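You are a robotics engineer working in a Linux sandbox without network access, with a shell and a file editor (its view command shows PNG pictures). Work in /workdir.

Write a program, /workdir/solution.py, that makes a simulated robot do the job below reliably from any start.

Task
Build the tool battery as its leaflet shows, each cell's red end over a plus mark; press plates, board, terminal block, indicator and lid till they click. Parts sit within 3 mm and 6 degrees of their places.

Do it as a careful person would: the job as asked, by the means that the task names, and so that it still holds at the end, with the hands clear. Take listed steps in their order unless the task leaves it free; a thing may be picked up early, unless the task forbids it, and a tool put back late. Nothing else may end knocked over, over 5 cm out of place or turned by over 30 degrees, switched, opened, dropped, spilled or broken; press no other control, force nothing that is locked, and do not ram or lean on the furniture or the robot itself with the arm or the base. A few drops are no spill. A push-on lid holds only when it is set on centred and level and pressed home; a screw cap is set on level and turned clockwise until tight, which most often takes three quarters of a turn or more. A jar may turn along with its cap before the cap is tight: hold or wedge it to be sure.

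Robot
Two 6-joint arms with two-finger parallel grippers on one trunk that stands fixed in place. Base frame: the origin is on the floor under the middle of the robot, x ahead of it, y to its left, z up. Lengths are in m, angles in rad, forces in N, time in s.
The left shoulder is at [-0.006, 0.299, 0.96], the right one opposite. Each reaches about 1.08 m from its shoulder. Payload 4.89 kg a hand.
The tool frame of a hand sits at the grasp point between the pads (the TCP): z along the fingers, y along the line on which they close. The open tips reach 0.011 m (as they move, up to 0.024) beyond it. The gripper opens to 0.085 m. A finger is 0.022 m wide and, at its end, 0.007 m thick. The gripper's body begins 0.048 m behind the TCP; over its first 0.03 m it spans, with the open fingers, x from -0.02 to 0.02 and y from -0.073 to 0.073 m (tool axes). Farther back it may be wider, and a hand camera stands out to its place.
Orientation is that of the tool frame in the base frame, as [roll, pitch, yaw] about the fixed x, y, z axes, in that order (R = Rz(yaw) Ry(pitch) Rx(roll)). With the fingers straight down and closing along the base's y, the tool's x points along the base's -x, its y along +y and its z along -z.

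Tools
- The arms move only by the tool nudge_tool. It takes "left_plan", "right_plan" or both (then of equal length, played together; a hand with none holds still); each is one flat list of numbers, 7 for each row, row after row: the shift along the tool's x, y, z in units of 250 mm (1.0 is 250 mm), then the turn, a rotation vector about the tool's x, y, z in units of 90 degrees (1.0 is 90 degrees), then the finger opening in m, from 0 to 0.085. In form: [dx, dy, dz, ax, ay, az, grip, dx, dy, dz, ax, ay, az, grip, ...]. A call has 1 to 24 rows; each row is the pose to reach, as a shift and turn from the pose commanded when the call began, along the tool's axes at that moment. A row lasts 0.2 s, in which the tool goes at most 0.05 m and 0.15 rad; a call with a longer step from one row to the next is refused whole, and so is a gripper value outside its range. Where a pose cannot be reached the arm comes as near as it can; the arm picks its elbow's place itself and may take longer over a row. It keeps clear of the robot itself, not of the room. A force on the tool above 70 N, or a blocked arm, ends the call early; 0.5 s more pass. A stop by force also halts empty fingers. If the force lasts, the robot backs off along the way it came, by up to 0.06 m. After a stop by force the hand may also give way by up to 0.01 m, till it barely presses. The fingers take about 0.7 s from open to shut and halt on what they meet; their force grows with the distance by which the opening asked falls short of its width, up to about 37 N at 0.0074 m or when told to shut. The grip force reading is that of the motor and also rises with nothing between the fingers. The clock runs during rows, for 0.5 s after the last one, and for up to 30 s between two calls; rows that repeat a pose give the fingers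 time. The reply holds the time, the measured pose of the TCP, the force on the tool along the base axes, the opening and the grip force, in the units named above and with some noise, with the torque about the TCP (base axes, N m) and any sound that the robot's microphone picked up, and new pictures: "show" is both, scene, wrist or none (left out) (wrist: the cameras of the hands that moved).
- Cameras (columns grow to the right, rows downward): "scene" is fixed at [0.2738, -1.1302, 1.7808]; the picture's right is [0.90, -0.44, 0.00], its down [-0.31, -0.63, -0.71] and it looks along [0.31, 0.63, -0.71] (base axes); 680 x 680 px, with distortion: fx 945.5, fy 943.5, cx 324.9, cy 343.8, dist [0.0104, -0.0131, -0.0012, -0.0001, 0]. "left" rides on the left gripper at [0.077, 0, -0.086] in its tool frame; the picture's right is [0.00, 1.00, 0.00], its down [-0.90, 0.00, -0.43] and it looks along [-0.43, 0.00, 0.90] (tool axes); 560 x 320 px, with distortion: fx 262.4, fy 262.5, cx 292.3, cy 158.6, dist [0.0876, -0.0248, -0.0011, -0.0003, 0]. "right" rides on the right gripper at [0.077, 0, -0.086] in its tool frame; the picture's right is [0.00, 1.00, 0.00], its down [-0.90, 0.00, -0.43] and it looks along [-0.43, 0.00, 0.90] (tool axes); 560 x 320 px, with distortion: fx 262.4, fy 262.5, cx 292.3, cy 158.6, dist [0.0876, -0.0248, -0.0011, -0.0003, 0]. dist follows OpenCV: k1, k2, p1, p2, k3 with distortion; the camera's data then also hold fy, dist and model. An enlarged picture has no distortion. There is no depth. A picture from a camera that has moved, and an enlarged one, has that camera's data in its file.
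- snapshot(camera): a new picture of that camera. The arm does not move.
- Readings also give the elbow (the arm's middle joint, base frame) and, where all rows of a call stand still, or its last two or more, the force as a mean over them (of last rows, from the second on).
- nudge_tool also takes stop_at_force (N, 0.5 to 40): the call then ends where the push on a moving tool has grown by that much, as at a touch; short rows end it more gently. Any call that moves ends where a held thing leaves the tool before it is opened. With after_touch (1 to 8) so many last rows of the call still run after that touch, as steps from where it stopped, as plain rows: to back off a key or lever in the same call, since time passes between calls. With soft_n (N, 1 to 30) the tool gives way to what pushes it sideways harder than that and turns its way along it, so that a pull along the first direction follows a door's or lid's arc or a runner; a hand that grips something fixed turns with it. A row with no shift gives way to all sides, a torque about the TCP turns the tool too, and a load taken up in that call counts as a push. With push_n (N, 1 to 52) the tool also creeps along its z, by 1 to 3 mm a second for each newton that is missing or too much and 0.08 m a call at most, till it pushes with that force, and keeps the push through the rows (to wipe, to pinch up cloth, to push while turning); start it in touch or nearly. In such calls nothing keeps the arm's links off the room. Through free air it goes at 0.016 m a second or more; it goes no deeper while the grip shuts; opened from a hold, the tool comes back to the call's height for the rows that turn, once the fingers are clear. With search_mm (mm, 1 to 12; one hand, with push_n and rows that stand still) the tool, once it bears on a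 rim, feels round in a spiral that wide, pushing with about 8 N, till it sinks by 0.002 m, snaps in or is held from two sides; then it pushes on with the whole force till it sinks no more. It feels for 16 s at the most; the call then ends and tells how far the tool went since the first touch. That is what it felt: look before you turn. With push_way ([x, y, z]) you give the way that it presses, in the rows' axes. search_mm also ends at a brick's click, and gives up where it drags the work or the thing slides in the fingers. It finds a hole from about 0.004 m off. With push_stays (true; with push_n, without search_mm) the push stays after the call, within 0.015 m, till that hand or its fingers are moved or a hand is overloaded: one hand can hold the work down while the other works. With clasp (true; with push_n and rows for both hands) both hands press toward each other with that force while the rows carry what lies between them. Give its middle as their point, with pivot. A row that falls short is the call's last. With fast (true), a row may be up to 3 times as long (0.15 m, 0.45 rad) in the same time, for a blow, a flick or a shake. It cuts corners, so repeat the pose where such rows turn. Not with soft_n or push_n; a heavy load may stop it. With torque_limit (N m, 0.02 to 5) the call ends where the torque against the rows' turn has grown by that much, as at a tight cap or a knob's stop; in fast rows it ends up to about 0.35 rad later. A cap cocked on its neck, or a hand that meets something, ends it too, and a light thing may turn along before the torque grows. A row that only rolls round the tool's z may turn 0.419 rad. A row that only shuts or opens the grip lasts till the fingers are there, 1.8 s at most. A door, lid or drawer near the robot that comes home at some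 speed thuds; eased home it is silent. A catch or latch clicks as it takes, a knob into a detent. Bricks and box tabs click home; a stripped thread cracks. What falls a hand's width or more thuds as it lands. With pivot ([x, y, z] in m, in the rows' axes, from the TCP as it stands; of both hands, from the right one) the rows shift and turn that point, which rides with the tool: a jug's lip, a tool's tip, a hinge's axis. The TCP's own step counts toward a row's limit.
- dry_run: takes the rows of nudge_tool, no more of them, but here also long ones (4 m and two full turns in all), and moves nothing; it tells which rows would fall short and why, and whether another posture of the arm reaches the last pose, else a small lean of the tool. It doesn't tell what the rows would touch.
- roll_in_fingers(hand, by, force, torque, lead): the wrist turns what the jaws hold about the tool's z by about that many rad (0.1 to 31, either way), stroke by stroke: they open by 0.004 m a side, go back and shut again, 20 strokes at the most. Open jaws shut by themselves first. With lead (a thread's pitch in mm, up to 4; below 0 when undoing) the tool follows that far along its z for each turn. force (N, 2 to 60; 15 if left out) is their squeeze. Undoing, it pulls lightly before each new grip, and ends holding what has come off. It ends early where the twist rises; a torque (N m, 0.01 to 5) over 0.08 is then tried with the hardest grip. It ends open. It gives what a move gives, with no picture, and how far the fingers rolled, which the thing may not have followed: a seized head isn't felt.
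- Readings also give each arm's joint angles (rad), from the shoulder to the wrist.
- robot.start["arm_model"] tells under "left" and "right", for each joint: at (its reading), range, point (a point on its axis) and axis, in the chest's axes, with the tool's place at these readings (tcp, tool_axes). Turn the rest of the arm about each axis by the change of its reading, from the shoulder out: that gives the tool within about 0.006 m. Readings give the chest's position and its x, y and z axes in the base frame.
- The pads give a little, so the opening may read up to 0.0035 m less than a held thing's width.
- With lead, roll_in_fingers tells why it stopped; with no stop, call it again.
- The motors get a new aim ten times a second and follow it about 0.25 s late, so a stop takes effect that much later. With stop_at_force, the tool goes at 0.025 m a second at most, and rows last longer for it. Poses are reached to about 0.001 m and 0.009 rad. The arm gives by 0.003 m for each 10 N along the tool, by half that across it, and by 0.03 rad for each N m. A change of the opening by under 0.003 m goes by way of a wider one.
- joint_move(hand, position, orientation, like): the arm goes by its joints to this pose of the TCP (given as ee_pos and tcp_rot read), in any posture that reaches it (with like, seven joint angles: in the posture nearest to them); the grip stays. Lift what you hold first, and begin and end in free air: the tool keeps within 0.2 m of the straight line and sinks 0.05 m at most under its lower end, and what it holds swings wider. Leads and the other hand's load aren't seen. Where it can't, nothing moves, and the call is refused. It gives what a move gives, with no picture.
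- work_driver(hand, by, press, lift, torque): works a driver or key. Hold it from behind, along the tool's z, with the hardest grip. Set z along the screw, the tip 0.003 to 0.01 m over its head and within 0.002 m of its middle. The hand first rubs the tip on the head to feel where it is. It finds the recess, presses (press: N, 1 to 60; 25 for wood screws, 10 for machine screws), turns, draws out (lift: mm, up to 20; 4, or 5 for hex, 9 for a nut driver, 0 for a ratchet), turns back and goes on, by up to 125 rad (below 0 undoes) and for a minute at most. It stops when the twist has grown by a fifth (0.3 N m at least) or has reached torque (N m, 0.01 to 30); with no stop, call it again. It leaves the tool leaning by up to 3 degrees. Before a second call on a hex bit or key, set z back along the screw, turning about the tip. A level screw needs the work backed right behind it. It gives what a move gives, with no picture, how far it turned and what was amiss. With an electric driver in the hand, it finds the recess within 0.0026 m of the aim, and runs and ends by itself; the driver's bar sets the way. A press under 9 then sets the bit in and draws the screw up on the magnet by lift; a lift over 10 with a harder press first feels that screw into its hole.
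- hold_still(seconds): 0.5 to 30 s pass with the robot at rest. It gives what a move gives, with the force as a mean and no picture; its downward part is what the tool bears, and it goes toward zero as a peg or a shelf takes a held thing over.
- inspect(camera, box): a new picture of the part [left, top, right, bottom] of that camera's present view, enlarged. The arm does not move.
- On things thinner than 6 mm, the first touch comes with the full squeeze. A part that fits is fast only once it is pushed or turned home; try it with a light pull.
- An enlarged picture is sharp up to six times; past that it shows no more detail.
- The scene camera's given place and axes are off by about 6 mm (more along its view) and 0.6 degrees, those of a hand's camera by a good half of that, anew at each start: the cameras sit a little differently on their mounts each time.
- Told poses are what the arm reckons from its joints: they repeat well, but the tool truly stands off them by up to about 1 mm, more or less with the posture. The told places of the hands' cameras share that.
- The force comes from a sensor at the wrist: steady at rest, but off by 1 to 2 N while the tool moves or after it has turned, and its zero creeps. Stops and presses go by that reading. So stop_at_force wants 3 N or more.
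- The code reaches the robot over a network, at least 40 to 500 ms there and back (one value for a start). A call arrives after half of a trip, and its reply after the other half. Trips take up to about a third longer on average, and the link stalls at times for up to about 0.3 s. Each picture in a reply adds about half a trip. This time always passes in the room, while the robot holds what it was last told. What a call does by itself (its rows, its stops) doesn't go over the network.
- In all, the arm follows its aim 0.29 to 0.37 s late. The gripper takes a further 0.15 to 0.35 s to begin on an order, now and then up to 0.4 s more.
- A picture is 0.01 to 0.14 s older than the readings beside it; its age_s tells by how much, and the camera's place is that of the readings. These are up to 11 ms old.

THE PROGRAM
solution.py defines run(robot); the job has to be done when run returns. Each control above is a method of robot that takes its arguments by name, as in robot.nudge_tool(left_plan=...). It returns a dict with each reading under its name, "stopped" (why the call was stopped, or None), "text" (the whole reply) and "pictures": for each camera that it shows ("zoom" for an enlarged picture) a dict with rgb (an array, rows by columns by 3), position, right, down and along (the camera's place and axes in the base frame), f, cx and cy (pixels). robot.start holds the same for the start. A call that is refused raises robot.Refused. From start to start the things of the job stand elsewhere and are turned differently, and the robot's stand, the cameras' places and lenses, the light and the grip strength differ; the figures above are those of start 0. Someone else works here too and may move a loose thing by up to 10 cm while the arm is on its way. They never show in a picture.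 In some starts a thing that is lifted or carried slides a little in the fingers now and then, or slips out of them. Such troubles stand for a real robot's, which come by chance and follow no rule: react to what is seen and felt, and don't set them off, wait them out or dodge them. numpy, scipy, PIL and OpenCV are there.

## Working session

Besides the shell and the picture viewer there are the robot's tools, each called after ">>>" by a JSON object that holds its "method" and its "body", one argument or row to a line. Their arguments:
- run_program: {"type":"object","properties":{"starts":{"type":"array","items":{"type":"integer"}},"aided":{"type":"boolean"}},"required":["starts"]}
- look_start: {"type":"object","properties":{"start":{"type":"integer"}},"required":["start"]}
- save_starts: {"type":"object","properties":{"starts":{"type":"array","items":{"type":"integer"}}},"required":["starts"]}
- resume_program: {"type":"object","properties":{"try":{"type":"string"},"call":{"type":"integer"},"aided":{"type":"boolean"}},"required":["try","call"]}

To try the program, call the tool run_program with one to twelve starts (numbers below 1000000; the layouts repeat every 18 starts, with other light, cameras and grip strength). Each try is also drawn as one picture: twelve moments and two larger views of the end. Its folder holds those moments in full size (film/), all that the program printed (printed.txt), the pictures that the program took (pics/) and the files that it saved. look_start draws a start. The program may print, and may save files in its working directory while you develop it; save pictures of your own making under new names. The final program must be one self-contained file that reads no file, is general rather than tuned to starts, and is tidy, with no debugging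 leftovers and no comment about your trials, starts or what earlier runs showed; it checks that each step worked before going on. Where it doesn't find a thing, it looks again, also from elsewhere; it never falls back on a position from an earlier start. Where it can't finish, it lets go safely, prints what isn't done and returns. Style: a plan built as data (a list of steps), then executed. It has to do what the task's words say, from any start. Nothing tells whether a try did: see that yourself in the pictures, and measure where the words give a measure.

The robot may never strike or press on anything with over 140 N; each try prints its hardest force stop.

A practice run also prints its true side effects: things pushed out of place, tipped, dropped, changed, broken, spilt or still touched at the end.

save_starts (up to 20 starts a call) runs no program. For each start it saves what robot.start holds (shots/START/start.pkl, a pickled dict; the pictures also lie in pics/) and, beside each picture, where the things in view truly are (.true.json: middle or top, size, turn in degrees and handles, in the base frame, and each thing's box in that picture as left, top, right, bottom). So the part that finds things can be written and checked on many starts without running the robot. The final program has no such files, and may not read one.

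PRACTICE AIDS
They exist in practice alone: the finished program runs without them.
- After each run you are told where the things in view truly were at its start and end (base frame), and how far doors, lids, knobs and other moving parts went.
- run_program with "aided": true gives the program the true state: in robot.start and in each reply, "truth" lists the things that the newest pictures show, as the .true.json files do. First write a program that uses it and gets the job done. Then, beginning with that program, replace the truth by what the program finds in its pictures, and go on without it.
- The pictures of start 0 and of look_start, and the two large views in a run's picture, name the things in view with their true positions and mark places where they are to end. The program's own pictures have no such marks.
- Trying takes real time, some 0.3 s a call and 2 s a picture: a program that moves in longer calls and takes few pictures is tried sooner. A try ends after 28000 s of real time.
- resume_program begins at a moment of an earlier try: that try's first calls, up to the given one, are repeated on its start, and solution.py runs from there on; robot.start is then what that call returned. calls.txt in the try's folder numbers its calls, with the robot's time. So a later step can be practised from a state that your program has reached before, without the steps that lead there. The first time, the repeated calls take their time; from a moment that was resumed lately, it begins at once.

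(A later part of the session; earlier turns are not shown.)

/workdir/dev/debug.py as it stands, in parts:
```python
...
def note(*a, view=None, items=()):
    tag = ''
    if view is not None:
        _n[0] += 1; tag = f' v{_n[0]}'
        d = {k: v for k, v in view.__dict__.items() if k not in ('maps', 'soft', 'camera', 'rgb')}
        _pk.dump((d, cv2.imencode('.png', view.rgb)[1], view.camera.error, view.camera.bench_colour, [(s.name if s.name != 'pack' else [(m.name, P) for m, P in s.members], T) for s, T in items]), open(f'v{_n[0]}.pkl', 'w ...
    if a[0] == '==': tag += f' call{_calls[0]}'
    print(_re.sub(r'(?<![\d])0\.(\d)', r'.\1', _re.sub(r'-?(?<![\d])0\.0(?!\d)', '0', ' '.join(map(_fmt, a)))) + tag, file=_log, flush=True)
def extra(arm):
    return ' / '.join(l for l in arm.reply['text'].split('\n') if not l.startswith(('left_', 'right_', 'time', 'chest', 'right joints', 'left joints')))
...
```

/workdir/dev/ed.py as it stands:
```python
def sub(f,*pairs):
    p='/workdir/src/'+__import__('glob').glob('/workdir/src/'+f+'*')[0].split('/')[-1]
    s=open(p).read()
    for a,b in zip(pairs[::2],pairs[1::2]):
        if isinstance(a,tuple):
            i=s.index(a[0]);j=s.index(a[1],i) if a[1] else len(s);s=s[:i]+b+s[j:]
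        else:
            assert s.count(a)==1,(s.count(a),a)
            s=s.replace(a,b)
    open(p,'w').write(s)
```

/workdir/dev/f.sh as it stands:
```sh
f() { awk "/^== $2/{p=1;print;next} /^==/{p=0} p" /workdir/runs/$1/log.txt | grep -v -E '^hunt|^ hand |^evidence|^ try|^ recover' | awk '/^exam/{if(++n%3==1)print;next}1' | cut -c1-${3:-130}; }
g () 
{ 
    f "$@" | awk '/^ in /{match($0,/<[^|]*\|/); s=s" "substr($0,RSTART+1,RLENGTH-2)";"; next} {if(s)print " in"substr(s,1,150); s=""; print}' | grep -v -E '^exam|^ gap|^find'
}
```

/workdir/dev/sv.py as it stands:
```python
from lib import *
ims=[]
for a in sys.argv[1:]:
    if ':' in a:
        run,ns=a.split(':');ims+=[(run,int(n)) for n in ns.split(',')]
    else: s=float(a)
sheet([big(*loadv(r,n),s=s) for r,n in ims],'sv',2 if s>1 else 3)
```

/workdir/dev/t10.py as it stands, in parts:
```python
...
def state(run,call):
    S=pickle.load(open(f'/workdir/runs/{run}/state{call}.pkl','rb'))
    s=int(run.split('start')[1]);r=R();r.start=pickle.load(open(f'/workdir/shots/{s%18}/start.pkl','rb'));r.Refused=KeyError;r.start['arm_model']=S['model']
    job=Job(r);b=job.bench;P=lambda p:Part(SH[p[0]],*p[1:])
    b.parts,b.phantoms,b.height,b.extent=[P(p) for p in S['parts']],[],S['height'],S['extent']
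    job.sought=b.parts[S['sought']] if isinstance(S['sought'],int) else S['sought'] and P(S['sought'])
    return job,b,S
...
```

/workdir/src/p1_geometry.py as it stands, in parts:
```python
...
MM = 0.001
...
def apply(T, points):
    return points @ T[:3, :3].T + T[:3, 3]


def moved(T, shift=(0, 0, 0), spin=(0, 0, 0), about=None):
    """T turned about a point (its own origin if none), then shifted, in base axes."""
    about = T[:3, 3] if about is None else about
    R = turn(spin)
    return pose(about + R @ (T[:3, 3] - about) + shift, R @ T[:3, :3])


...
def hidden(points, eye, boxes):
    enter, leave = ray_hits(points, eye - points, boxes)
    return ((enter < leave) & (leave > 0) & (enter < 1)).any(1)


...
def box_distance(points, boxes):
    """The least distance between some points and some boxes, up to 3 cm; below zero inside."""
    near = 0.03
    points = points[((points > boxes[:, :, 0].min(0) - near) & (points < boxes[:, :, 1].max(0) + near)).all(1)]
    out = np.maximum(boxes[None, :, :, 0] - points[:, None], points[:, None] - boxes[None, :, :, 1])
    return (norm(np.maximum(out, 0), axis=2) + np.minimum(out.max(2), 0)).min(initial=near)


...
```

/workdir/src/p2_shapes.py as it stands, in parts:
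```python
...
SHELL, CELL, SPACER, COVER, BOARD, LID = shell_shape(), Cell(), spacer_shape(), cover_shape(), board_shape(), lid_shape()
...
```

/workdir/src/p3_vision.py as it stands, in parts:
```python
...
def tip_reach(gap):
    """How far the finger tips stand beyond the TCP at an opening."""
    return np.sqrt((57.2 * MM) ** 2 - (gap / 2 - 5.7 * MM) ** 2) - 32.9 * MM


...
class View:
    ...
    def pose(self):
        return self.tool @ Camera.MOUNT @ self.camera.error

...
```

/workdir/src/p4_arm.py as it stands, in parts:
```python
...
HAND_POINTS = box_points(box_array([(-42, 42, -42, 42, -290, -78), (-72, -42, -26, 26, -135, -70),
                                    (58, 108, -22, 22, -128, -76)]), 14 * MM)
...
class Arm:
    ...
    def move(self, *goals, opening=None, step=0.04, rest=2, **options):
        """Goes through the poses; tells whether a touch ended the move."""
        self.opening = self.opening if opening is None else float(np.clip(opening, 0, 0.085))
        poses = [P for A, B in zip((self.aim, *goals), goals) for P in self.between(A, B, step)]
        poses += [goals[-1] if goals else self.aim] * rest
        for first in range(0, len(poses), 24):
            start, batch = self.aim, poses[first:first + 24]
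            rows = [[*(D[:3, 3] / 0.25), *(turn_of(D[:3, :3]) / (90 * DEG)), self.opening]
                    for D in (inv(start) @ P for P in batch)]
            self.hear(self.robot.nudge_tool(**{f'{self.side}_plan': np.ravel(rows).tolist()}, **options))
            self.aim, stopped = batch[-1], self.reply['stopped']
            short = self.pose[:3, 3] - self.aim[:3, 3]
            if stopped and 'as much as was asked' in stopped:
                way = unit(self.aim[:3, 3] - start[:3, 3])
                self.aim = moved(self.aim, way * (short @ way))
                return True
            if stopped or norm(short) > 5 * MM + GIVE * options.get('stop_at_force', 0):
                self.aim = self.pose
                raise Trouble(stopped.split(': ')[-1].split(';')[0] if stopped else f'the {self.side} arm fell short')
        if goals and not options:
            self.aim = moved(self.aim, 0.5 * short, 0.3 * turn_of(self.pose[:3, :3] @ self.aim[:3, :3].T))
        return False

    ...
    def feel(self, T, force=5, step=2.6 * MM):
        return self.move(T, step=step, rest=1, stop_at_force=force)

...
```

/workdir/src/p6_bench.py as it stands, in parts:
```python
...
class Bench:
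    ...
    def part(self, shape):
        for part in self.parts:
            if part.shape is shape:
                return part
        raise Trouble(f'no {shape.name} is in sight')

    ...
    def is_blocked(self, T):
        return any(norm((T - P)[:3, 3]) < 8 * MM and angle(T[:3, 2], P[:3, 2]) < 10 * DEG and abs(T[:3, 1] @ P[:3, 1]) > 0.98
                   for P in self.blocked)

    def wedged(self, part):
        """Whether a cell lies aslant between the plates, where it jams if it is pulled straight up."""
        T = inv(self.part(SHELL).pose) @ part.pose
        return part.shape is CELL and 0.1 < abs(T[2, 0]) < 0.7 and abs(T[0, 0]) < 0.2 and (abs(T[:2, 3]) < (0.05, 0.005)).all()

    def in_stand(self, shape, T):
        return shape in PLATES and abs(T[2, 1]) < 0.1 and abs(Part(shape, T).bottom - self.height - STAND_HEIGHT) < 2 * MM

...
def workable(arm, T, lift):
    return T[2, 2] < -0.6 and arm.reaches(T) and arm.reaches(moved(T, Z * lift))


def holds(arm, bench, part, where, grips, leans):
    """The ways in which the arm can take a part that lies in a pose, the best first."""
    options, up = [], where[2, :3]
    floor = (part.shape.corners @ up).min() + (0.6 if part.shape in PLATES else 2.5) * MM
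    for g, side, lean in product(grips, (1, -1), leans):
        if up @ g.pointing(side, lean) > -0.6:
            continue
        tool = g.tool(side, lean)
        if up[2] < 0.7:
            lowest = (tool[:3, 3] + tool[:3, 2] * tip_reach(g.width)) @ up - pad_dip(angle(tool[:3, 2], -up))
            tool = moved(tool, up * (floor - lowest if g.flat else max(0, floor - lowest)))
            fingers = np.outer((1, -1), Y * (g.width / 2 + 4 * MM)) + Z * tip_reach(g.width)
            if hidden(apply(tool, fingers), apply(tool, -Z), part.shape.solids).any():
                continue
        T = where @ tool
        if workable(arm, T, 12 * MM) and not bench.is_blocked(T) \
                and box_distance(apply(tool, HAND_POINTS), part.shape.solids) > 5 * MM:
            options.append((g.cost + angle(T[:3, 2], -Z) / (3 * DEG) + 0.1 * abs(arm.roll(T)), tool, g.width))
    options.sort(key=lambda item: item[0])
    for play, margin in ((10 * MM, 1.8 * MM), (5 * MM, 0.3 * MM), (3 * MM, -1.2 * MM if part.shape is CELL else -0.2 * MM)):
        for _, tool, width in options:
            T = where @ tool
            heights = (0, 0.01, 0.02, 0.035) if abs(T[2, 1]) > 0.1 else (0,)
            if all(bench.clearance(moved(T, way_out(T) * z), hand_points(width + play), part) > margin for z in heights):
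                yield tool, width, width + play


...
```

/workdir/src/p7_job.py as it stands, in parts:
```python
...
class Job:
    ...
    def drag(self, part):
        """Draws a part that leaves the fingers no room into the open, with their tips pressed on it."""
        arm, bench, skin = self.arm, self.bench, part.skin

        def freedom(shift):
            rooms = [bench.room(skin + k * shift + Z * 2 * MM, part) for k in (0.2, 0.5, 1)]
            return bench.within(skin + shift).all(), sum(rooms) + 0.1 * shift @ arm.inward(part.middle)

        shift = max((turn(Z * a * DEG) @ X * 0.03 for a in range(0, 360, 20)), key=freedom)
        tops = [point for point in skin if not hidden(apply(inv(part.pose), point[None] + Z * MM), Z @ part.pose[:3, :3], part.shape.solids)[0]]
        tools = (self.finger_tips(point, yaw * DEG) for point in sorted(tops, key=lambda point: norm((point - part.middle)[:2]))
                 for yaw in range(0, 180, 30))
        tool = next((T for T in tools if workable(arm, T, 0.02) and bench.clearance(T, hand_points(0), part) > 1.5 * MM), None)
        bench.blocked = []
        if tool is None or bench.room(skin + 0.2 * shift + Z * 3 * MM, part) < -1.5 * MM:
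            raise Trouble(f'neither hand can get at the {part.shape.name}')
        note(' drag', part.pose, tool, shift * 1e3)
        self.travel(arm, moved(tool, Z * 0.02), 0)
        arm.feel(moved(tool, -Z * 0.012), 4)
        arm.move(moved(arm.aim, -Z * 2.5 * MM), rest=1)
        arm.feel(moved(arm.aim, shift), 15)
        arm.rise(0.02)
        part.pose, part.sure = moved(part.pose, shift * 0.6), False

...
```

>>> {"method": "run_program", "body": {
  "starts": [108,109,110,111,112,113,114,115]
}}

```text
start 108: the program ran to its end; ended at 2918 s after 866 calls; force stops 0; side effects: none; picture: runs/023_start108/film.png
truly, at the start (base frame, m): black pack shell middle [0.785, -0.179, 0.751], turned -92.0 degrees; teal cell middle [0.669, 0.066, 0.755], turned -97.0 degrees; teal cell middle [0.664, 0.03, 0.755], turned -97.0 degrees; teal cell middle [0.66, -0.006, 0.755], turned -97.0 degrees; teal cell middle [0.656, -0.042, 0.755], turned -97.0 degrees; teal cell middle [0.651, -0.077, 0.755], turned -97.0 degrees; teal cell middle [0.666, -0.422, 0.755], turned -99.0 degrees; teal cell middle [0.66, -0.457, 0.755], turned -99.0 degrees; teal cell middle [0.654, -0.493, 0.755], turned -99.0 degrees; teal cell middle [0.649, -0.528, 0.755], turned -99.0 degrees; teal cell middle [0.643, -0.564, 0.755], turned -99.0 degrees; ribbed cell spacer middle [1.035, 0.062, 0.748], turned -164.0 degrees; black cell cover middle [0.786, -0.502, 0.749], turned -179.0 degrees; orange release catch middle [0.877, -0.19, 0.752], turned -125.0 degrees; red contact plate middle [0.826, -0.009, 0.765], turned -117.0 degrees; blue contact plate middle [0.862, -0.027, 0.765], turned -117.0 degrees
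truly, at the end (base frame, m): black pack shell middle [0.787, -0.164, 0.751], turned -96.0 degrees; teal cell middle [0.789, -0.141, 0.774], turned 84.0 degrees; teal cell middle [0.785, -0.186, 0.753], turned 84.0 degrees; teal cell middle [0.787, -0.164, 0.753], turned -96.0 degrees; teal cell middle [0.789, -0.142, 0.753], turned 84.0 degrees; teal cell middle [0.792, -0.12, 0.753], turned -96.0 degrees; teal cell middle [0.792, -0.119, 0.774], turned -96.0 degrees; teal cell middle [0.782, -0.208, 0.753], turned -96.0 degrees; teal cell middle [0.787, -0.163, 0.774], turned -96.0 degrees; ribbed cell spacer middle [0.787, -0.163, 0.765], turned -96.0 degrees; black cell cover middle [0.787, -0.163, 0.787], turned -96.0 degrees; orange release catch middle [0.782, -0.208, 0.799], turned -96.0 degrees; red contact plate middle [0.752, -0.16, 0.764], turned -96.0 degrees; blue contact plate middle [0.822, -0.168, 0.764], turned -96.0 degrees; blue balance board middle [0.788, -0.156, 0.794], turned -96.0 degrees; green terminal block middle [0.786, -0.178, 0.802], turned 83.0 degrees
blue plate: DEV DROP
lower cell 3: DEV DROP
lower cell 3: the pack is not where it was
lower cell 3: something is in the way at the cell
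lower cell 3: something is in the way at the cell
lower cell 3: something is in the way at the cell
lower cell 4: something is in the way at the cell
lower cell 4: something is in the way at the cell
lower cell 4: something is in the way at the cell
lower cell 5: something is in the way at the cell
lower cell 5: something is in the way at the cell
lower cell 5: something is in the way at the cell
spacer: DEV DROP
upper cell 1: something is in the way at the cell
upper cell 1: something is in the way at the cell
upper cell 5: DEV DROP
cover: DEV DROP
board: no board is in sight
indicator: DEV DROP
indicator: the held thing left the tool
The battery is built.
real 5337 cpu 1342

start 109: the program ran to its end; ended at 2032 s after 734 calls; force stops 0; side effects: none; picture: runs/023_start109/film.png
truly, at the start (base frame, m): black pack shell middle [0.836, -0.327, 0.751], turned -71.0 degrees; teal cell middle [0.68, 0.061, 0.755], turned -96.0 degrees; teal cell middle [0.677, 0.025, 0.755], turned -96.0 degrees; teal cell middle [0.673, -0.011, 0.755], turned -96.0 degrees; teal cell middle [0.669, -0.047, 0.755], turned -96.0 degrees; teal cell middle [0.666, -0.083, 0.755], turned -96.0 degrees; teal cell middle [0.64, -0.418, 0.755], turned -77.0 degrees; teal cell middle [0.648, -0.453, 0.755], turned -77.0 degrees; teal cell middle [0.656, -0.488, 0.755], turned -77.0 degrees; teal cell middle [0.664, -0.524, 0.755], turned -77.0 degrees; teal cell middle [0.672, -0.559, 0.755], turned -77.0 degrees; ribbed cell spacer middle [0.808, 0.144, 0.748], turned 175.0 degrees; black cell cover middle [0.802, -0.48, 0.749], turned -94.0 degrees; orange release catch middle [0.93, -0.255, 0.752], turned -47.0 degrees; red contact plate middle [0.791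, -0.028, 0.765], turned -115.0 degrees; blue contact plate middle [0.827, -0.045, 0.765], turned -115.0 degrees
truly, at the end (base frame, m): black pack shell middle [0.836, -0.326, 0.751], turned -71.0 degrees; teal cell middle [0.85, -0.367, 0.774], turned -70.0 degrees; teal cell middle [0.844, -0.346, 0.774], turned 109.0 degrees; teal cell middle [0.835, -0.325, 0.774], turned -70.0 degrees; teal cell middle [0.828, -0.305, 0.774], turned 110.0 degrees; teal cell middle [0.822, -0.283, 0.774], turned -70.0 degrees; teal cell middle [0.821, -0.284, 0.753], turned -71.0 degrees; teal cell middle [0.829, -0.305, 0.753], turned 109.0 degrees; ribbed cell spacer middle [0.836, -0.325, 0.765], turned 109.0 degrees; black cell cover middle [0.836, -0.325, 0.787], turned -70.0 degrees; orange release catch middle [0.851, -0.367, 0.799], turned -70.0 degrees; red contact plate middle [0.803, -0.337, 0.764], turned -71.0 degrees; blue contact plate middle [0.87, -0.314, 0.764], turned -71.0 degrees; blue balance board middle [0.834, -0.318, 0.794], turned -70.0 degrees; green terminal block middle [0.841, -0.339, 0.802], turned 109.0 degrees; white charge indicator middle [0.825, -0.294, 0.799], turned 111.0 degrees
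red plate: DEV DROP
red plate: the red plate does not go into its stand
red plate: what looked like the red plate is something else
blue plate: DEV DROP
spacer: DEV DROP
upper cell 1: DEV DROP
upper cell 3: DEV DROP
lid: DEV DROP
The battery is built.
real 4303 cpu 1046

start 110: the program ran to its end; ended at 1418 s after 402 calls; force stops 0; side effects: none; picture: runs/023_start110/film.png
truly, at the start (base frame, m): black pack shell middle [0.86, -0.296, 0.751], turned -90.0 degrees; teal cell middle [0.698, 0.059, 0.755], turned -89.0 degrees; teal cell middle [0.699, 0.023, 0.755], turned -89.0 degrees; teal cell middle [0.699, -0.013, 0.755], turned -89.0 degrees; teal cell middle [0.7, -0.049, 0.755], turned -89.0 degrees; teal cell middle [0.7, -0.085, 0.755], turned -89.0 degrees; teal cell middle [0.687, -0.418, 0.755], turned -87.0 degrees; teal cell middle [0.689, -0.454, 0.755], turned -87.0 degrees; teal cell middle [0.69, -0.49, 0.755], turned -87.0 degrees; teal cell middle [0.692, -0.526, 0.755], turned -87.0 degrees; teal cell middle [0.693, -0.562, 0.755], turned -87.0 degrees; ribbed cell spacer middle [1.045, 0.028, 0.748], turned -17.0 degrees; black cell cover middle [0.825, -0.564, 0.749], turned -87.0 degrees; orange release catch middle [0.792, -0.396, 0.752], turned 111.0 degrees; red contact plate middle [0.833, 0.001, 0.765], turned -59.0 degrees; blue contact plate middle [0.867, 0.021, 0.765], turned -59.0 degrees
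truly, at the end (base frame, m): black pack shell middle [0.861, -0.295, 0.751], turned -90.0 degrees; teal cell middle [0.698, 0.059, 0.755], turned -89.0 degrees; teal cell middle [0.699, 0.023, 0.755], turned -89.0 degrees; teal cell middle [0.699, -0.013, 0.755], turned -89.0 degrees; teal cell middle [0.7, -0.049, 0.755], turned -89.0 degrees; teal cell middle [0.7, -0.085, 0.755], turned -89.0 degrees; teal cell middle [0.687, -0.418, 0.755], turned -87.0 degrees; teal cell middle [0.689, -0.454, 0.755], turned -87.0 degrees; teal cell middle [0.69, -0.49, 0.755], turned -87.0 degrees; teal cell middle [0.692, -0.526, 0.755], turned -87.0 degrees; teal cell middle [0.693, -0.562, 0.755], turned -87.0 degrees; ribbed cell spacer middle [1.045, 0.028, 0.748], turned -17.0 degrees; black cell cover middle [0.825, -0.564, 0.749], turned -87.0 degrees; orange release catch middle [0.792, -0.396, 0.752], turned 111.0 degrees; red contact plate middle [0.826, -0.295, 0.764], turned -90.0 degrees; blue contact plate middle [0.922, 0.04, 0.752], turned -164.0 degrees
blue plate: the held thing left the tool
blue plate: the held thing left the tool
blue plate: the blue plate does not go in
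blue plate: the right arm fell short
blue plate: the right arm fell short
blue plate: the right arm fell short
blue plate: the right arm fell short
Not done: blue plate, lower cell 1, lower cell 2, lower cell 3, lower cell 4, lower cell 5, spacer, upper cell 1, upper cell 2, upper cell 3, upper cell 4, upper cell 5, cover, board, catch, terminal block, indicator, lid
real 3032 cpu 719

start 111: the program ran to its end; ended at 2867 s after 864 calls; force stops 0; side effects: none; picture: runs/023_start111/film.png
truly, at the start (base frame, m): black pack shell middle [0.872, -0.302, 0.751], turned -175.0 degrees; teal cell middle [0.646, 0.096, 0.755], turned -84.0 degrees; teal cell middle [0.65, 0.06, 0.755], turned -84.0 degrees; teal cell middle [0.654, 0.024, 0.755], turned -84.0 degrees; teal cell middle [0.658, -0.011, 0.755], turned -84.0 degrees; teal cell middle [0.661, -0.047, 0.755], turned -84.0 degrees; teal cell middle [0.666, -0.406, 0.755], turned -101.0 degrees; teal cell middle [0.659, -0.441, 0.755], turned -101.0 degrees; teal cell middle [0.653, -0.476, 0.755], turned -101.0 degrees; teal cell middle [0.646, -0.512, 0.755], turned -101.0 degrees; teal cell middle [0.639, -0.547, 0.755], turned -101.0 degrees; ribbed cell spacer middle [0.783, -0.13, 0.748], turned -44.0 degrees; black cell cover middle [0.889, -0.498, 0.749], turned 9.0 degrees; orange release catch middle [0.703, -0.261, 0.752], turned -148.0 degrees; red contact plate middle [0.758, 0.041, 0.765], turned -74.0 degrees; blue contact plate middle [0.797, 0.052, 0.765], turned -74.0 degrees
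truly, at the end (base frame, m): black pack shell middle [0.875, -0.302, 0.751], turned -175.0 degrees; teal cell middle [0.833, -0.305, 0.774], turned -175.0 degrees; teal cell middle [0.854, -0.304, 0.774], turned 5.0 degrees; teal cell middle [0.876, -0.301, 0.774], turned -175.0 degrees; teal cell middle [0.899, -0.3, 0.774], turned 5.0 degrees; teal cell middle [0.831, -0.306, 0.753], turned -175.0 degrees; teal cell middle [0.919, -0.298, 0.753], turned 20.0 degrees; ribbed cell spacer middle [0.876, -0.302, 0.765], turned -175.0 degrees; black cell cover middle [0.876, -0.301, 0.787], turned -175.0 degrees; orange release catch middle [0.831, -0.305, 0.799], turned -175.0 degrees; red contact plate middle [0.872, -0.267, 0.764], turned -175.0 degrees; blue contact plate middle [0.878, -0.337, 0.764], turned -175.0 degrees; blue balance board middle [0.883, -0.301, 0.794], turned -175.0 degrees; green terminal block middle [0.861, -0.303, 0.802], turned -175.0 degrees; white charge indicator middle [0.909, -0.299, 0.799], turned 5.0 degrees; grey pack lid middle [1.025, -0.518, 0.767], turned -106.0 degrees
red plate: DEV DROP
red plate: the red plate does not go into its stand
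blue plate: DEV DROP
lower cell 1: DEV DROP
lower cell 2: DEV DROP
lower cell 3: DEV DROP
board: DEV DROP
board: something is in the way at the board
catch: DEV DROP
indicator: what looked like the indicator is something else
lid: something is in the way at the lid
lid: something is in the way at the lid
lid: something is in the way at the lid
lid: something is in the way at the lid
lid: neither hand can get at the lid
lid: something is in the way at the lid
lid: something is in the way at the lid
Not done: lid
real 5821 cpu 1633

start 112: the program ran to its end; ended at 3505 s after 1121 calls; force stops 0; side effects: none; picture: runs/023_start112/film.png
truly, at the start (base frame, m): black pack shell middle [0.891, -0.284, 0.751], turned -2.0 degrees; teal cell middle [0.695, -0.041, 0.755], turned -90.0 degrees; teal cell middle [0.695, -0.077, 0.755], turned -90.0 degrees; teal cell middle [0.695, -0.113, 0.755], turned -90.0 degrees; teal cell middle [0.695, -0.149, 0.755], turned -90.0 degrees; teal cell middle [0.695, -0.185, 0.755], turned -90.0 degrees; teal cell middle [0.693, -0.392, 0.755], turned -85.0 degrees; teal cell middle [0.696, -0.428, 0.755], turned -85.0 degrees; teal cell middle [0.7, -0.464, 0.755], turned -85.0 degrees; teal cell middle [0.703, -0.5, 0.755], turned -85.0 degrees; teal cell middle [0.706, -0.535, 0.755], turned -85.0 degrees; ribbed cell spacer middle [0.934, -0.013, 0.748], turned -87.0 degrees; black cell cover middle [0.854, -0.42, 0.749], turned -79.0 degrees; orange release catch middle [0.881, -0.191, 0.752], turned 71.0 degrees; red contact plate middle [0.795, -0.014, 0.765], turned -110.0 degrees; blue contact plate middle [0.833, -0.028, 0.765], turned -110.0 degrees
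truly, at the end (base frame, m): black pack shell middle [0.89, -0.284, 0.751], turned -3.0 degrees; teal cell middle [0.89, -0.285, 0.774], turned -3.0 degrees; teal cell middle [0.846, -0.282, 0.774], turned -3.0 degrees; teal cell middle [0.912, -0.286, 0.753], turned 177.0 degrees; teal cell middle [0.868, -0.283, 0.753], turned 129.0 degrees; teal cell middle [0.934, -0.285, 0.774], turned -2.0 degrees; teal cell middle [0.846, -0.283, 0.753], turned -3.0 degrees; ribbed cell spacer middle [0.89, -0.285, 0.765], turned -3.0 degrees; black cell cover middle [0.889, -0.284, 0.787], turned -2.0 degrees; orange release catch middle [0.934, -0.286, 0.799], turned 177.0 degrees; red contact plate middle [0.889, -0.319, 0.764], turned -3.0 degrees; blue contact plate middle [0.892, -0.249, 0.764], turned -3.0 degrees; blue balance board middle [0.882, -0.284, 0.794], turned -2.0 degrees; green terminal block middle [0.904, -0.284, 0.802], turned -2.0 degrees; white charge indicator middle [0.856, -0.283, 0.799], turned 178.0 degrees; grey pack lid middle [0.89, -0.284, 0.79], turned -2.0 degrees
red plate: DEV DROP
blue plate: no blue plate is in sight
blue plate: DEV DROP
blue plate: the blue plate does not go into its stand
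lower cell 1: DEV DROP
lower cell 1: something is in the way at the cell
lower cell 1: something is in the way at the cell
lower cell 2: something is in the way at the cell
lower cell 2: something is in the way at the cell
lower cell 2: DEV DROP
lower cell 4: DEV DROP
upper cell 2: DEV DROP
cover: something is in the way at the cover
cover: DEV DROP
catch: DEV DROP
indicator: DEV DROP
The battery is built.
real 6623 cpu 1651

start 113: the program ran to its end; ended at 2913 s after 697 calls; force stops 0; side effects: none; picture: runs/023_start113/film.png
truly, at the start (base frame, m): black pack shell middle [0.84, -0.275, 0.751], turned -122.0 degrees; teal cell middle [0.702, 0.033, 0.755], turned -91.0 degrees; teal cell middle [0.701, -0.003, 0.755], turned -91.0 degrees; teal cell middle [0.701, -0.039, 0.755], turned -91.0 degrees; teal cell middle [0.701, -0.075, 0.755], turned -91.0 degrees; teal cell middle [0.7, -0.111, 0.755], turned -91.0 degrees; teal cell middle [0.735, -0.434, 0.755], turned -97.0 degrees; teal cell middle [0.731, -0.47, 0.755], turned -97.0 degrees; teal cell middle [0.727, -0.506, 0.755], turned -97.0 degrees; teal cell middle [0.722, -0.542, 0.755], turned -97.0 degrees; teal cell middle [0.718, -0.577, 0.755], turned -97.0 degrees; ribbed cell spacer middle [0.961, 0.092, 0.748], turned -136.0 degrees; black cell cover middle [0.83, -0.52, 0.749], turned -90.0 degrees; orange release catch middle [0.707, -0.319, 0.752], turned -137.0 degrees; red contact plate middle [0.821, -0.051, 0.765], turned -80.0 degrees; blue contact plate middle [0.86, -0.044, 0.765], turned -80.0 degrees
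truly, at the end (base frame, m): black pack shell middle [0.839, -0.275, 0.751], turned -122.0 degrees; teal cell middle [0.702, 0.033, 0.755], turned -91.0 degrees; teal cell middle [0.701, -0.003, 0.755], turned -91.0 degrees; teal cell middle [0.701, -0.039, 0.755], turned -91.0 degrees; teal cell middle [0.701, -0.075, 0.755], turned -91.0 degrees; teal cell middle [0.7, -0.111, 0.755], turned -91.0 degrees; teal cell middle [0.735, -0.434, 0.755], turned -97.0 degrees; teal cell middle [0.731, -0.47, 0.755], turned -97.0 degrees; teal cell middle [0.727, -0.506, 0.755], turned -97.0 degrees; teal cell middle [0.722, -0.542, 0.755], turned -97.0 degrees; teal cell middle [0.718, -0.577, 0.755], turned -97.0 degrees; ribbed cell spacer middle [0.961, 0.092, 0.748], turned -136.0 degrees; black cell cover middle [0.83, -0.52, 0.749], turned -90.0 degrees; orange release catch middle [0.707, -0.319, 0.752], turned -137.0 degrees; red contact plate middle [0.784, -0.233, 0.742], turned -122.0 degrees; blue contact plate middle [0.86, -0.044, 0.765], turned -80.0 degrees
red plate: DEV DROP
red plate: something is in the way at the red plate
Not done: red plate, blue plate, lower cell 1, lower cell 2, lower cell 3, lower cell 4, lower cell 5, spacer, upper cell 1, upper cell 2, upper cell 3, upper cell 4, upper cell 5, cover, board, catch, terminal block, indicator, lid
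real 4606 cpu 1032

start 114: the program ran to its end; ended at 2444 s after 566 calls; force stops 0; side effects: none; picture: runs/023_start114/film.png
truly, at the start (base frame, m): black pack shell middle [0.866, -0.278, 0.751], turned -97.0 degrees; teal cell middle [0.713, 0.009, 0.755], turned -93.0 degrees; teal cell middle [0.711, -0.027, 0.755], turned -93.0 degrees; teal cell middle [0.71, -0.063, 0.755], turned -93.0 degrees; teal cell middle [0.708, -0.099, 0.755], turned -93.0 degrees; teal cell middle [0.706, -0.135, 0.755], turned -93.0 degrees; teal cell middle [0.729, -0.399, 0.755], turned -105.0 degrees; teal cell middle [0.72, -0.434, 0.755], turned -105.0 degrees; teal cell middle [0.71, -0.469, 0.755], turned -105.0 degrees; teal cell middle [0.701, -0.504, 0.755], turned -105.0 degrees; teal cell middle [0.691, -0.538, 0.755], turned -105.0 degrees; ribbed cell spacer middle [0.925, 0.02, 0.748], turned 17.0 degrees; black cell cover middle [0.874, -0.435, 0.749], turned 101.0 degrees; orange release catch middle [0.964, -0.375, 0.752], turned -5.0 degrees; red contact plate middle [0.86, -0.143, 0.765], turned -62.0 degrees; blue contact plate middle [0.896, -0.124, 0.765], turned -62.0 degrees
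truly, at the end (base frame, m): black pack shell middle [0.868, -0.278, 0.751], turned -96.0 degrees; teal cell middle [0.713, 0.009, 0.755], turned -93.0 degrees; teal cell middle [0.711, -0.027, 0.755], turned -93.0 degrees; teal cell middle [0.71, -0.063, 0.755], turned -93.0 degrees; teal cell middle [0.708, -0.099, 0.755], turned -93.0 degrees; teal cell middle [0.706, -0.135, 0.755], turned -93.0 degrees; teal cell middle [0.729, -0.399, 0.755], turned -105.0 degrees; teal cell middle [0.72, -0.434, 0.755], turned -105.0 degrees; teal cell middle [0.71, -0.469, 0.755], turned -105.0 degrees; teal cell middle [0.701, -0.504, 0.755], turned -105.0 degrees; teal cell middle [0.691, -0.538, 0.755], turned -105.0 degrees; ribbed cell spacer middle [0.925, 0.02, 0.748], turned 17.0 degrees; black cell cover middle [0.874, -0.435, 0.749], turned 101.0 degrees; orange release catch middle [0.964, -0.375, 0.752], turned -5.0 degrees; red contact plate middle [0.8, -0.251, 0.742], turned -98.0 degrees; blue contact plate middle [0.895, -0.124, 0.765], turned -62.0 degrees
red plate: DEV DROP
red plate: the right arm fell short
red plate: the right arm fell short
red plate: the right arm fell short
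red plate: the right arm fell short
red plate: the right arm fell short
red plate: the right arm fell short
Not done: red plate, blue plate, lower cell 1, lower cell 2, lower cell 3, lower cell 4, lower cell 5, spacer, upper cell 1, upper cell 2, upper cell 3, upper cell 4, upper cell 5, cover, board, catch, terminal block, indicator, lid
real 4678 cpu 1252

start 115: the program ran to its end; ended at 2924 s after 839 calls; force stops 0; side effects: none; picture: runs/023_start115/film.png
truly, at the start (base frame, m): black pack shell middle [0.768, -0.198, 0.751], turned -93.0 degrees; teal cell middle [0.675, 0.085, 0.755], turned -88.0 degrees; teal cell middle [0.676, 0.049, 0.755], turned -88.0 degrees; teal cell middle [0.678, 0.013, 0.755], turned -88.0 degrees; teal cell middle [0.679, -0.023, 0.755], turned -88.0 degrees; teal cell middle [0.68, -0.059, 0.755], turned -88.0 degrees; teal cell middle [0.661, -0.412, 0.755], turned -84.0 degrees; teal cell middle [0.664, -0.448, 0.755], turned -84.0 degrees; teal cell middle [0.668, -0.484, 0.755], turned -84.0 degrees; teal cell middle [0.672, -0.52, 0.755], turned -84.0 degrees; teal cell middle [0.676, -0.556, 0.755], turned -84.0 degrees; ribbed cell spacer middle [0.912, -0.075, 0.748], turned 76.0 degrees; black cell cover middle [0.845, -0.49, 0.749], turned -60.0 degrees; orange release catch middle [0.615, -0.131, 0.752], turned 143.0 degrees; red contact plate middle [0.757, -0.025, 0.765], turned -89.0 degrees; blue contact plate middle [0.797, -0.024, 0.765], turned -89.0 degrees
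truly, at the end (base frame, m): black pack shell middle [0.768, -0.202, 0.751], turned -90.0 degrees; teal cell middle [0.768, -0.202, 0.774], turned -90.0 degrees; teal cell middle [0.768, -0.158, 0.774], turned -90.0 degrees; teal cell middle [0.768, -0.202, 0.753], turned -90.0 degrees; teal cell middle [0.767, -0.181, 0.753], turned 90.0 degrees; teal cell middle [0.767, -0.158, 0.753], turned -90.0 degrees; teal cell middle [0.768, -0.225, 0.753], turned 90.0 degrees; teal cell middle [0.767, -0.246, 0.753], turned -90.0 degrees; teal cell middle [0.768, -0.18, 0.774], turned 90.0 degrees; ribbed cell spacer middle [0.768, -0.202, 0.765], turned 90.0 degrees; black cell cover middle [0.768, -0.202, 0.787], turned -90.0 degrees; orange release catch middle [0.768, -0.247, 0.799], turned 90.0 degrees; red contact plate middle [0.733, -0.202, 0.764], turned -90.0 degrees; blue contact plate middle [0.803, -0.202, 0.764], turned -90.0 degrees; blue balance board middle [0.768, -0.195, 0.794], turned -90.0 degrees; green terminal block middle [0.768, -0.217, 0.802], turned -90.0 degrees
blue plate: DEV DROP
blue plate: something is in the way at the blue plate
lower cell 3: DEV DROP
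lower cell 3: something is in the way at the cell
lower cell 3: something is in the way at the cell
lower cell 3: something is in the way at the cell
lower cell 3: something is in the way at the cell
lower cell 3: something is in the way at the cell
lower cell 5: DEV DROP
upper cell 5: DEV DROP
cover: DEV DROP
board: DEV DROP
catch: DEV DROP
indicator: DEV DROP
The battery is built.
real 5206 cpu 1191
```

```bash
cd /workdir; cat >> dev/f.sh <<'E'
h() { f "$1" "$2" ${3:-125} | grep -v -E '^find|^ got|^ in |^ gap' | sed -e 's/> -\?\.[0-9][0-9] <.*/>/' -e "s/TROUBLE $2/T/" -e 's/\([0-9][0-9]\)\.[0-9]/\1/g'; }
E
. dev/f.sh; grep '^found' runs/023_start111/log.txt; h 023_start111 lid | head -14; h 023_start108 'lower cell 4' | head -12;  h 023_start114 'red plate' | sed -n '6,18p'; grep -B1 -A1 -m1 'fell short' runs/023_start114/log.txt >/dev/null; sed -n 1,3p runs/023_start114/calls.txt | cut -c1-200
```

```text
found 23 unsure red plate blue plate missing indicator
== lid 22780 call749
 bring right <1023 -516 740|0 0 -105> <5.0 -40 39|0 -168 0> <943 -433 740|0 0 105>
 see lid .75 <.5 1.2 0|0 0 -.3> v225
T something is in the way at the lid call753
settle lid .72 <1025 -517 740|0 0 -106>
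exam v229
 bring right <1025 -517 740|0 0 -106> <25 -40 39|0 -168 0> <943 -433 740|0 0 105>
 see lid .75 <-.3 -.5 0|0 0 0> v232
T something is in the way at the lid call772
settle lid .72 <1025 -517 740|0 0 -106>
exam v236
 bring right <1025 -517 740|0 0 -106> <9.8 -40 39|0 -156 0> <943 -433 740|0 0 105>
 see lid .77 <-.5 .1 0|0 0 -.1> v239
T something is in the way at the lid call791
== lower cell 4 9550 call277
 hold <0 0 21|180 0 0>
 see cell .84 <-.1 .2 0|0 0 -.1> v95
T something is in the way at the cell call281
settle cell .76 <750 -248 748|0 0 -179>
exam v99
 hold <-12 0 21|180 0 0>
 see cell .83 <-.3 .3 0|0 0 -.2> v102
T something is in the way at the cell call301
settle cell .75 <750 -248 749|-.8 0 -179>
exam v106
 hold <12 0 21|180 0 0>
T DEV DROP call45
settle red plate .57 <783 -266 744|-67 71 -79>
exam v15
 see plate stand .59 <0 .5 0|0 0 .1> v18
 drag <783 -266 744|-67 71 -79> <803 -269 771|0 180 0> [-5.2 30 0]
settle red plate .58 <821 -260 742|-72 -63 63>
exam v19
 see plate stand .58 <-.2 -.1 0|0 0 0> v22
 drag <821 -260 742|-72 -63 63> <801 -257 767|0 180 0> [-5.2 30 0]
settle red plate .59 <820 -254 742|-73 -63 63>
exam v23
 see plate stand .59 <.1 .1 0|0 0 0> v26
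 drag <820 -254 742|-73 -63 63> <800 -252 767|0 180 0> [-23 19 0]
1 4.0 s nudge_tool
2 7.0 s nudge_tool
3 7.3 s inspect
```

```bash
cd /workdir; . dev/f.sh; grep -h '^gone' runs/023_start108/log.txt runs/023_start112/log.txt runs/023_start115/log.txt | sort | uniq -c | tr '\n' ';';  h 023_start114 'red plate' | tail -6; h 023_start113 'red plate' | grep -E 'drag|bring|^T' | sed -n '2,8p'; a=$(h 023_start112 'lower cell 1' | grep -B1 -m1 'in the way' | grep -o 'v[0-9]*$' | tr -d v); b=$(h 023_start115 'lower cell 3' | grep -B1 -m1 'in the way' | grep -o 'v[0-9]*$'| tr -d v); cd dev; python3 sv.py 023_start108:95 023_start112:$a 023_start115:$b 023_start114:15,23 023_start113:40 0.6
```

```text
      1 gone board .29;      1 gone indicator .33;settle red plate .60 <781 -248 742|-65 75 -75>
exam v119
 see plate stand .57 <-.7 1.4 0|0 0 -.2> v122
 bring right <781 -248 742|-65 75 -75> <15 -20 19|41 -101 -101> <868 -159 801|-48 -80 -48
 see red plate .66 <.1 0 -.4|0 -.1 0> v123
T the right arm fell short call565
 drag <786 -223 741|-30 54 -111> <798 -231 778|0 180 0> [-28 -10 0]
 drag <812 -239 742|-81 -45 45> <795 -229 767|0 180 0> [-28 -10 0]
 drag <811 -239 742|-81 -45 45> <795 -229 767|0 180 0> [-28 -10 0]
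 drag <811 -239 742|-81 -45 45> <795 -229 767|0 180 0> [-28 -10 0]
 drag <811 -239 742|-81 -45 45> <795 -229 767|0 180 0> [-28 -10 0]
 drag <811 -239 742|-81 -45 45> <795 -229 767|0 180 0> [-28 -10 0]
 drag <810 -240 742|-81 -45 45> <793 -229 767|0 180 0> [-28 -10 0]
```

View /workdir/pics/sv.png

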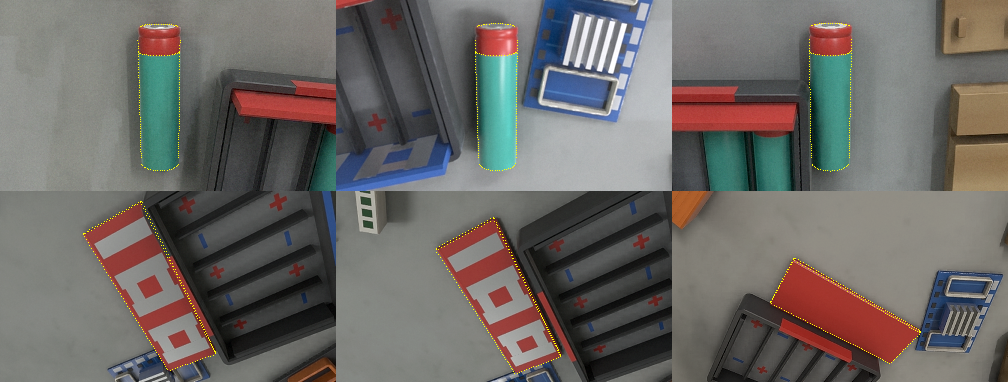

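```bash
cd /workdir/dev && python3 - <<'E'
from ed import sub
sub('p6','''            fingers = np.outer((1, -1), Y * (g.width / 2 + 4 * MM)) + Z * tip_reach(g.width)
            if hidden(apply(tool, fingers), apply(tool, -Z), part.shape.solids).any():
                continue
        T = where @ tool
        if workable(arm, T, 12 * MM) and not bench.is_blocked(T) \\
                and box_distance(apply(tool, HAND_POINTS), part.shape.solids) > 5 * MM:
''','''        T = where @ tool
        if workable(arm, T, 12 * MM) and not bench.is_blocked(T) and gets_at(tool, g.width, part.shape):
''',
'''def holds(''','''def gets_at(tool, width, shape):
    """Whether the part itself leaves the hand room to come to a pose on it."""
    tips = np.outer((1, -1), Y * (width / 2 + 4 * MM)) + Z * tip_reach(width)
    return (not hidden(apply(tool, tips), apply(tool, -Z), shape.solids).any()
            and box_distance(apply(tool, HAND_POINTS), shape.solids) > 5 * MM)


def holds(''',
'''    for play, margin in ((10 * MM, 1.8 * MM), (5 * MM, 0.3 * MM), (3 * MM, -1.2 * MM if part.shape is CELL else -0.2 * MM)):
''','''    tightest = -1.2 * MM if bench.in_trough(part.shape, where) else 0.3 * MM
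    for play, margin in ((10 * MM, 1.8 * MM), (5 * MM, 0.8 * MM), (3 * MM, tightest)):
''',
('    def wedged(','    def in_stand'),'''    def in_trough(self, shape, T):
        T = inv(self.part(SHELL).pose) @ T
        return shape is CELL and abs(T[0, 0]) < 0.2 and (abs(T[:2, 3]) < (0.05, 0.005)).all()

    def wedged(self, part):
        """Whether a cell lies aslant between the plates, where it jams if it is pulled straight up."""
        return self.in_trough(part.shape, part.pose) and 0.1 < abs(part.pose[2, 0]) < 0.7

''')
sub('p4','''                self.aim = self.pose
                raise''','''                note(' short', start, self.aim, self.pose, np.array(self.reply[self.side + '_joint angles']), extra(self))
                self.aim = self.pose
                raise''')
sub('p7','''        arm.move(moved(arm.aim, -Z * 2.5 * MM), rest=1)
        arm.feel(moved(arm.aim, shift), 15)
''','''        note(' d1', arm.pose, arm.force)
        arm.move(moved(arm.aim, -Z * 2.5 * MM), rest=1)
        note(' d2', arm.pose, arm.force)
        arm.feel(moved(arm.aim, shift), 15)
        note(' d3', arm.pose, arm.force)
''')
E
grep -E '^ try' ../runs/023_start113/log.txt | sed -n 4p; grep -E '^ try' ../runs/023_start114/log.txt | sed -n 5,7p; grep -m1 'fell short' ../runs/023_start114/log.txt; . ./f.sh; h 023_start110 'blue plate' | head -32; for r in 109 111; do h 023_start$r 'red plate' | grep -E 'down|bring|^T|stand' | cut -c1-100 | awk '/down/{printf "%s:%s ",$2,$5;next}1' | sed 's/|0//g'; done; echo 'MOST_STAGES=1' > one.py
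```

```text
 try call95
 try call118
 try call140
 try call162
TROUBLE red plate the right arm fell short call403
== blue plate 1640 call55
settle blue plate .73 <867 21 745|0 0 121>
exam v17
 hold <1.7 0 48|179 0 -6.3>
 see blue plate .73 <-.1 -.4 0|0 0 0> v20
T the held thing left the tool call71
settle blue plate .70 <876 -96 742|-61 -80 80>
exam v25
 see plate stand .66 <.4 .9 0|0 0 -.3> v28
 bring right <876 -96 742|-61 -80 80> <-15 -20 19|-85 34 -34> <823 17 801|46 81 -46>
 see blue plate .73 <-.9 0 .3|0 0 0> v29
 down .00 <-.1 .3 .6|0 0 0> [.7 .3 .4]
settle blue plate .68 <844 -15 800|-46 -80 -46>
exam v30
 hold <-18 0 46|164 0 73>
 see blue plate .70 <0 .7 -.6|3.6 0 0> v33
T the held thing left the tool call126
settle blue plate .61 <964 -262 742|-62 -78 78>
exam v38
 see plate stand .65 <.9 -.9 0|0 0 -3.5> v41
 bring right <964 -262 742|-62 -78 78> <15 -20 19|41 -101 -101> <842 -17 801|-48 -80 -48>
 see blue plate .62 <0 0 -.3|0 .3 0> v42
 down .00 <.1 .1 0|0 0 0> [-.3 .3 1.5]
settle blue plate .60 <842 -16 799|-88 54 88>
exam v43
 hold <18 0 46|164 0 -73>
 see blue plate .63 <0 -1.5 -.3|-4.3 0 0> v46
 see pack .49 <-.3 -.4 0|0 0 -1.8> v49
T the blue plate does not go in call237
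 down .00 <.7 -.3 10|0 0 0> [.3 -.1 .3]
 down -.60 <.5 .2 10|0 0 0> [.4 0 .7]
 down .60 <0 -.4 10|0 0 0> [-.1 1.3 .6]
T DEV DROP call44
far plate stand .39 <1.0 -1.8 0 0 -2.4>
 see plate stand .48 <1.3 -.7 0 0 -1.4> v18
 bring right <812 -64 758|-78 -49 49> <-57 -20 19|41 101 101> <798 -10 801|88 54 -88>
.00:11 -.60:11 .60:11 -1.20:10 1.20:11 -1.80:11 1.80:11 -2.40:11 2.40:11 -3.00:10 3.00:10 -3.60:11 3.60:11 T the red plate does not go into its stand call103
.00:-.8 T what looked like the red plate is something else call127
far plate stand .41 <0 -1.0 0 0 -.9>
 see plate stand .49 <-.2 .1 0 0 0> v35
 bring right <812 -63 758|-78 -48 49> <-57 -20 19|41 101 101> <798 -10 801|88 54 -88>
.00:10 -.60:-.2  see plate stand .53 <.2 -.2 0 0 0> v40
 bring right <781 -46 801|-87 -55 -87> <24 0 34|125 0 -129> <798 -10 801|49 -79 49>
.00:0 T DEV DROP call44
 see plate stand .60 <-1.0 -1.7 0 0 2.9> v18
 bring right <829 -93 754|-87 -36 55> <3.3 -9.2 19|-83 40 -40> <751 60 801|56 76 -56>
.00:11 -.60:11 .60:11 -1.20:11 1.20:11 -1.80:11 1.80:11 -2.40:11 2.40:11 -3.00:11 3.00:11 -3.60:10 3.60:11 T the red plate does not go into its stand call104
.00:.3  see plate stand .62 <-.3 .6 0 0 -1.1> v26
 bring right <829 -93 754|-86 -36 56> <3.3 -9.2 19|-83 40 -40> <752 61 801|57 76 -57>
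.00:.2 
```

```bash
cd /workdir/dev; . ./f.sh; g 023_start110 'blue plate' 150 | awk '/v46$/{p=1}p' | grep -v down | head -14;  c=$(grep -B8 -m1 'fell short' ../runs/023_start114/log.txt | grep -o 'try call[0-9]*' | tail -1); awk '/^ try/{c=$2}/fell short/{print c;exit}' ../runs/023_start114/log.txt;  python3 sv.py 023_start110:43,47,50 0.6; python3 mkr.py 023_start113 95 1 one.py
```

```text
 see blue plate .63 <0 -1.5 -.3|-4.3 0 0> v46
 got .66 <0 -.3 1.7|1.6 0 0> <2.7 .2 -2.6|-1.1 -2.7 -.5> v47
 see pack .49 <-.3 -.4 0|0 0 -1.8> v49
 in .3 .8 18.4; .2 .8 18.3; -.1 .4 19.1; -.3 .8 18.7; -.4 -.6 18.1; -.2 -.5 18.1; .4 .2 19.6; .6 .3 19.5; .4 -.2 19.2; .6 .6 18.3; .4 -.1 17.8; .5 -.2 20
TROUBLE blue plate the blue plate does not go in call237
settle blue plate .62 <881.3 61.1 755.3|81.7 21.3 -.2> .62 <891.1 23.5 759.1|-96.4 .2 22.1> .62 <881.3 61.1 755.3|30.5 -117.0 133.1>
 see plate stand .63 <-.1 .1 0|0 0 -.1> v70
 drag <881.3 61.1 755.3|81.7 21.3 -.2> <863.5 24.1 791.1|0 180.0 0> [28 10 0]
TROUBLE blue plate the right arm fell short call301
settle blue plate .62 <897.6 25.7 757.7|-96.1 -1.0 21.0> .62 <897.6 25.7 757.7|-96.1 -1.0 21.0> .62 <887.8 63.3 754.0|82.1 20.3 1.0>
 see plate stand .66 <-.2 .2 0|0 0 -.4> v77
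 drag <887.8 63.3 754.0|-28.9 117.0 -132.5> <863.2 24.7 790.6|0 180.0 0> [28 10 0]
TROUBLE blue plate the right arm fell short call328
settle blue plate .63 <904.2 28.0 756.8|2.5 -121.2 -107.5> .63 <904.2 28.0 756.8|2.5 -121.2 -107.5> .63 <894.5 65.6 753.2|82.4 19.6 1.9>
call382
```

View /workdir/pics/sv.png

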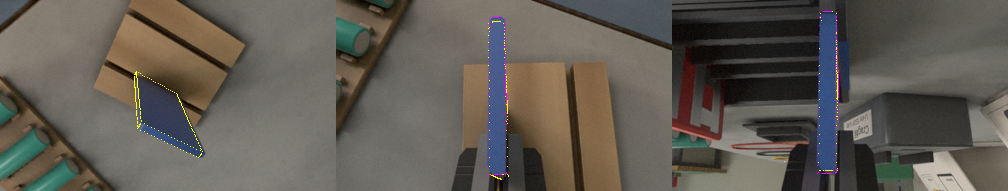

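>>> {"method": "resume_program", "body": {
  "try": "023_start113",
  "call": 95
}}

```text
start 113: the program ran to its end; ended at 454 s after 23 calls; force stops 0; side effects: none; picture: runs/024_start113/film.png
truly, at the start (base frame, m): black pack shell middle [0.84, -0.275, 0.751], turned -122.0 degrees; teal cell middle [0.702, 0.033, 0.755], turned -91.0 degrees; teal cell middle [0.701, -0.003, 0.755], turned -91.0 degrees; teal cell middle [0.701, -0.039, 0.755], turned -91.0 degrees; teal cell middle [0.701, -0.075, 0.755], turned -91.0 degrees; teal cell middle [0.7, -0.111, 0.755], turned -91.0 degrees; teal cell middle [0.735, -0.434, 0.755], turned -97.0 degrees; teal cell middle [0.731, -0.47, 0.755], turned -97.0 degrees; teal cell middle [0.727, -0.506, 0.755], turned -97.0 degrees; teal cell middle [0.722, -0.542, 0.755], turned -97.0 degrees; teal cell middle [0.718, -0.577, 0.755], turned -97.0 degrees; ribbed cell spacer middle [0.961, 0.092, 0.748], turned -136.0 degrees; black cell cover middle [0.83, -0.52, 0.749], turned -90.0 degrees; orange release catch middle [0.707, -0.319, 0.752], turned -137.0 degrees; red contact plate middle [0.821, -0.051, 0.765], turned -80.0 degrees; blue contact plate middle [0.86, -0.044, 0.765], turned -80.0 degrees
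truly, at the end (base frame, m): black pack shell middle [0.84, -0.275, 0.751], turned -122.0 degrees; teal cell middle [0.702, 0.033, 0.755], turned -91.0 degrees; teal cell middle [0.701, -0.003, 0.755], turned -91.0 degrees; teal cell middle [0.701, -0.039, 0.755], turned -91.0 degrees; teal cell middle [0.701, -0.075, 0.755], turned -91.0 degrees; teal cell middle [0.7, -0.111, 0.755], turned -91.0 degrees; teal cell middle [0.735, -0.434, 0.755], turned -97.0 degrees; teal cell middle [0.731, -0.47, 0.755], turned -97.0 degrees; teal cell middle [0.727, -0.506, 0.755], turned -97.0 degrees; teal cell middle [0.722, -0.542, 0.755], turned -97.0 degrees; teal cell middle [0.718, -0.577, 0.755], turned -97.0 degrees; ribbed cell spacer middle [0.961, 0.092, 0.748], turned -136.0 degrees; black cell cover middle [0.83, -0.52, 0.749], turned -90.0 degrees; orange release catch middle [0.707, -0.319, 0.752], turned -137.0 degrees; red contact plate middle [0.795, -0.229, 0.742], turned -122.0 degrees; blue contact plate middle [0.86, -0.044, 0.765], turned -80.0 degrees
FAILED red plate
```

```bash
cd /workdir/dev; grep -E '^ d' ../runs/024_start113/log.txt; sed -n '396,404p' ../runs/023_start114/calls.txt | tr '\n' ';'; python3 - <<'E'
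from t10 import *
job,b,S=state('023_start114',382);m=S['model']['right'];print(np.round(m['range'],2).tolist());a=job.arm
print(a.base,a.offset,a.length,a.wrist,a.hand)
E
python3 mkr.py 023_start114 382 1 one.py
```

```text
 drag <811.9 -239.8 742.1|-81.5 -45.4 45.4> <795.3 -229.6 767.8|0 180.0 0> [-28 -10 0]
 d1 <795.4 -229.4 767.5|-.3 179.9 .1> [0 0 1.1]
 d2 <795.4 -229.4 767.5|-.3 179.9 .1> [-.7 .4 4.7]
 d3 <768.3 -238.9 767.4|-.3 179.6 .3> [2.4 2.6 5.2]
396 1651.5 s inspect;397 1657.3 s nudge_tool;398 1658.4 s nudge_tool;399 1658.7 s inspect;400 1666.2 s nudge_tool;401 1666.4 s inspect;402 1672.3 s nudge_tool;403 1674.1 s nudge_tool;404 1675.6 s nudge_tool;[[-2.97, 2.97], [-1.66, 1.95], [0.0, 0.0], [0.03, 2.86], [-1.15, 4.76], [-2.97, 2.97], [-3.05, 3.05]]
[ 0.0598 -0.4198  0.9598] 0.1338528 0.8170455478976272 0.10006635999999997 0.24209239999999999
```

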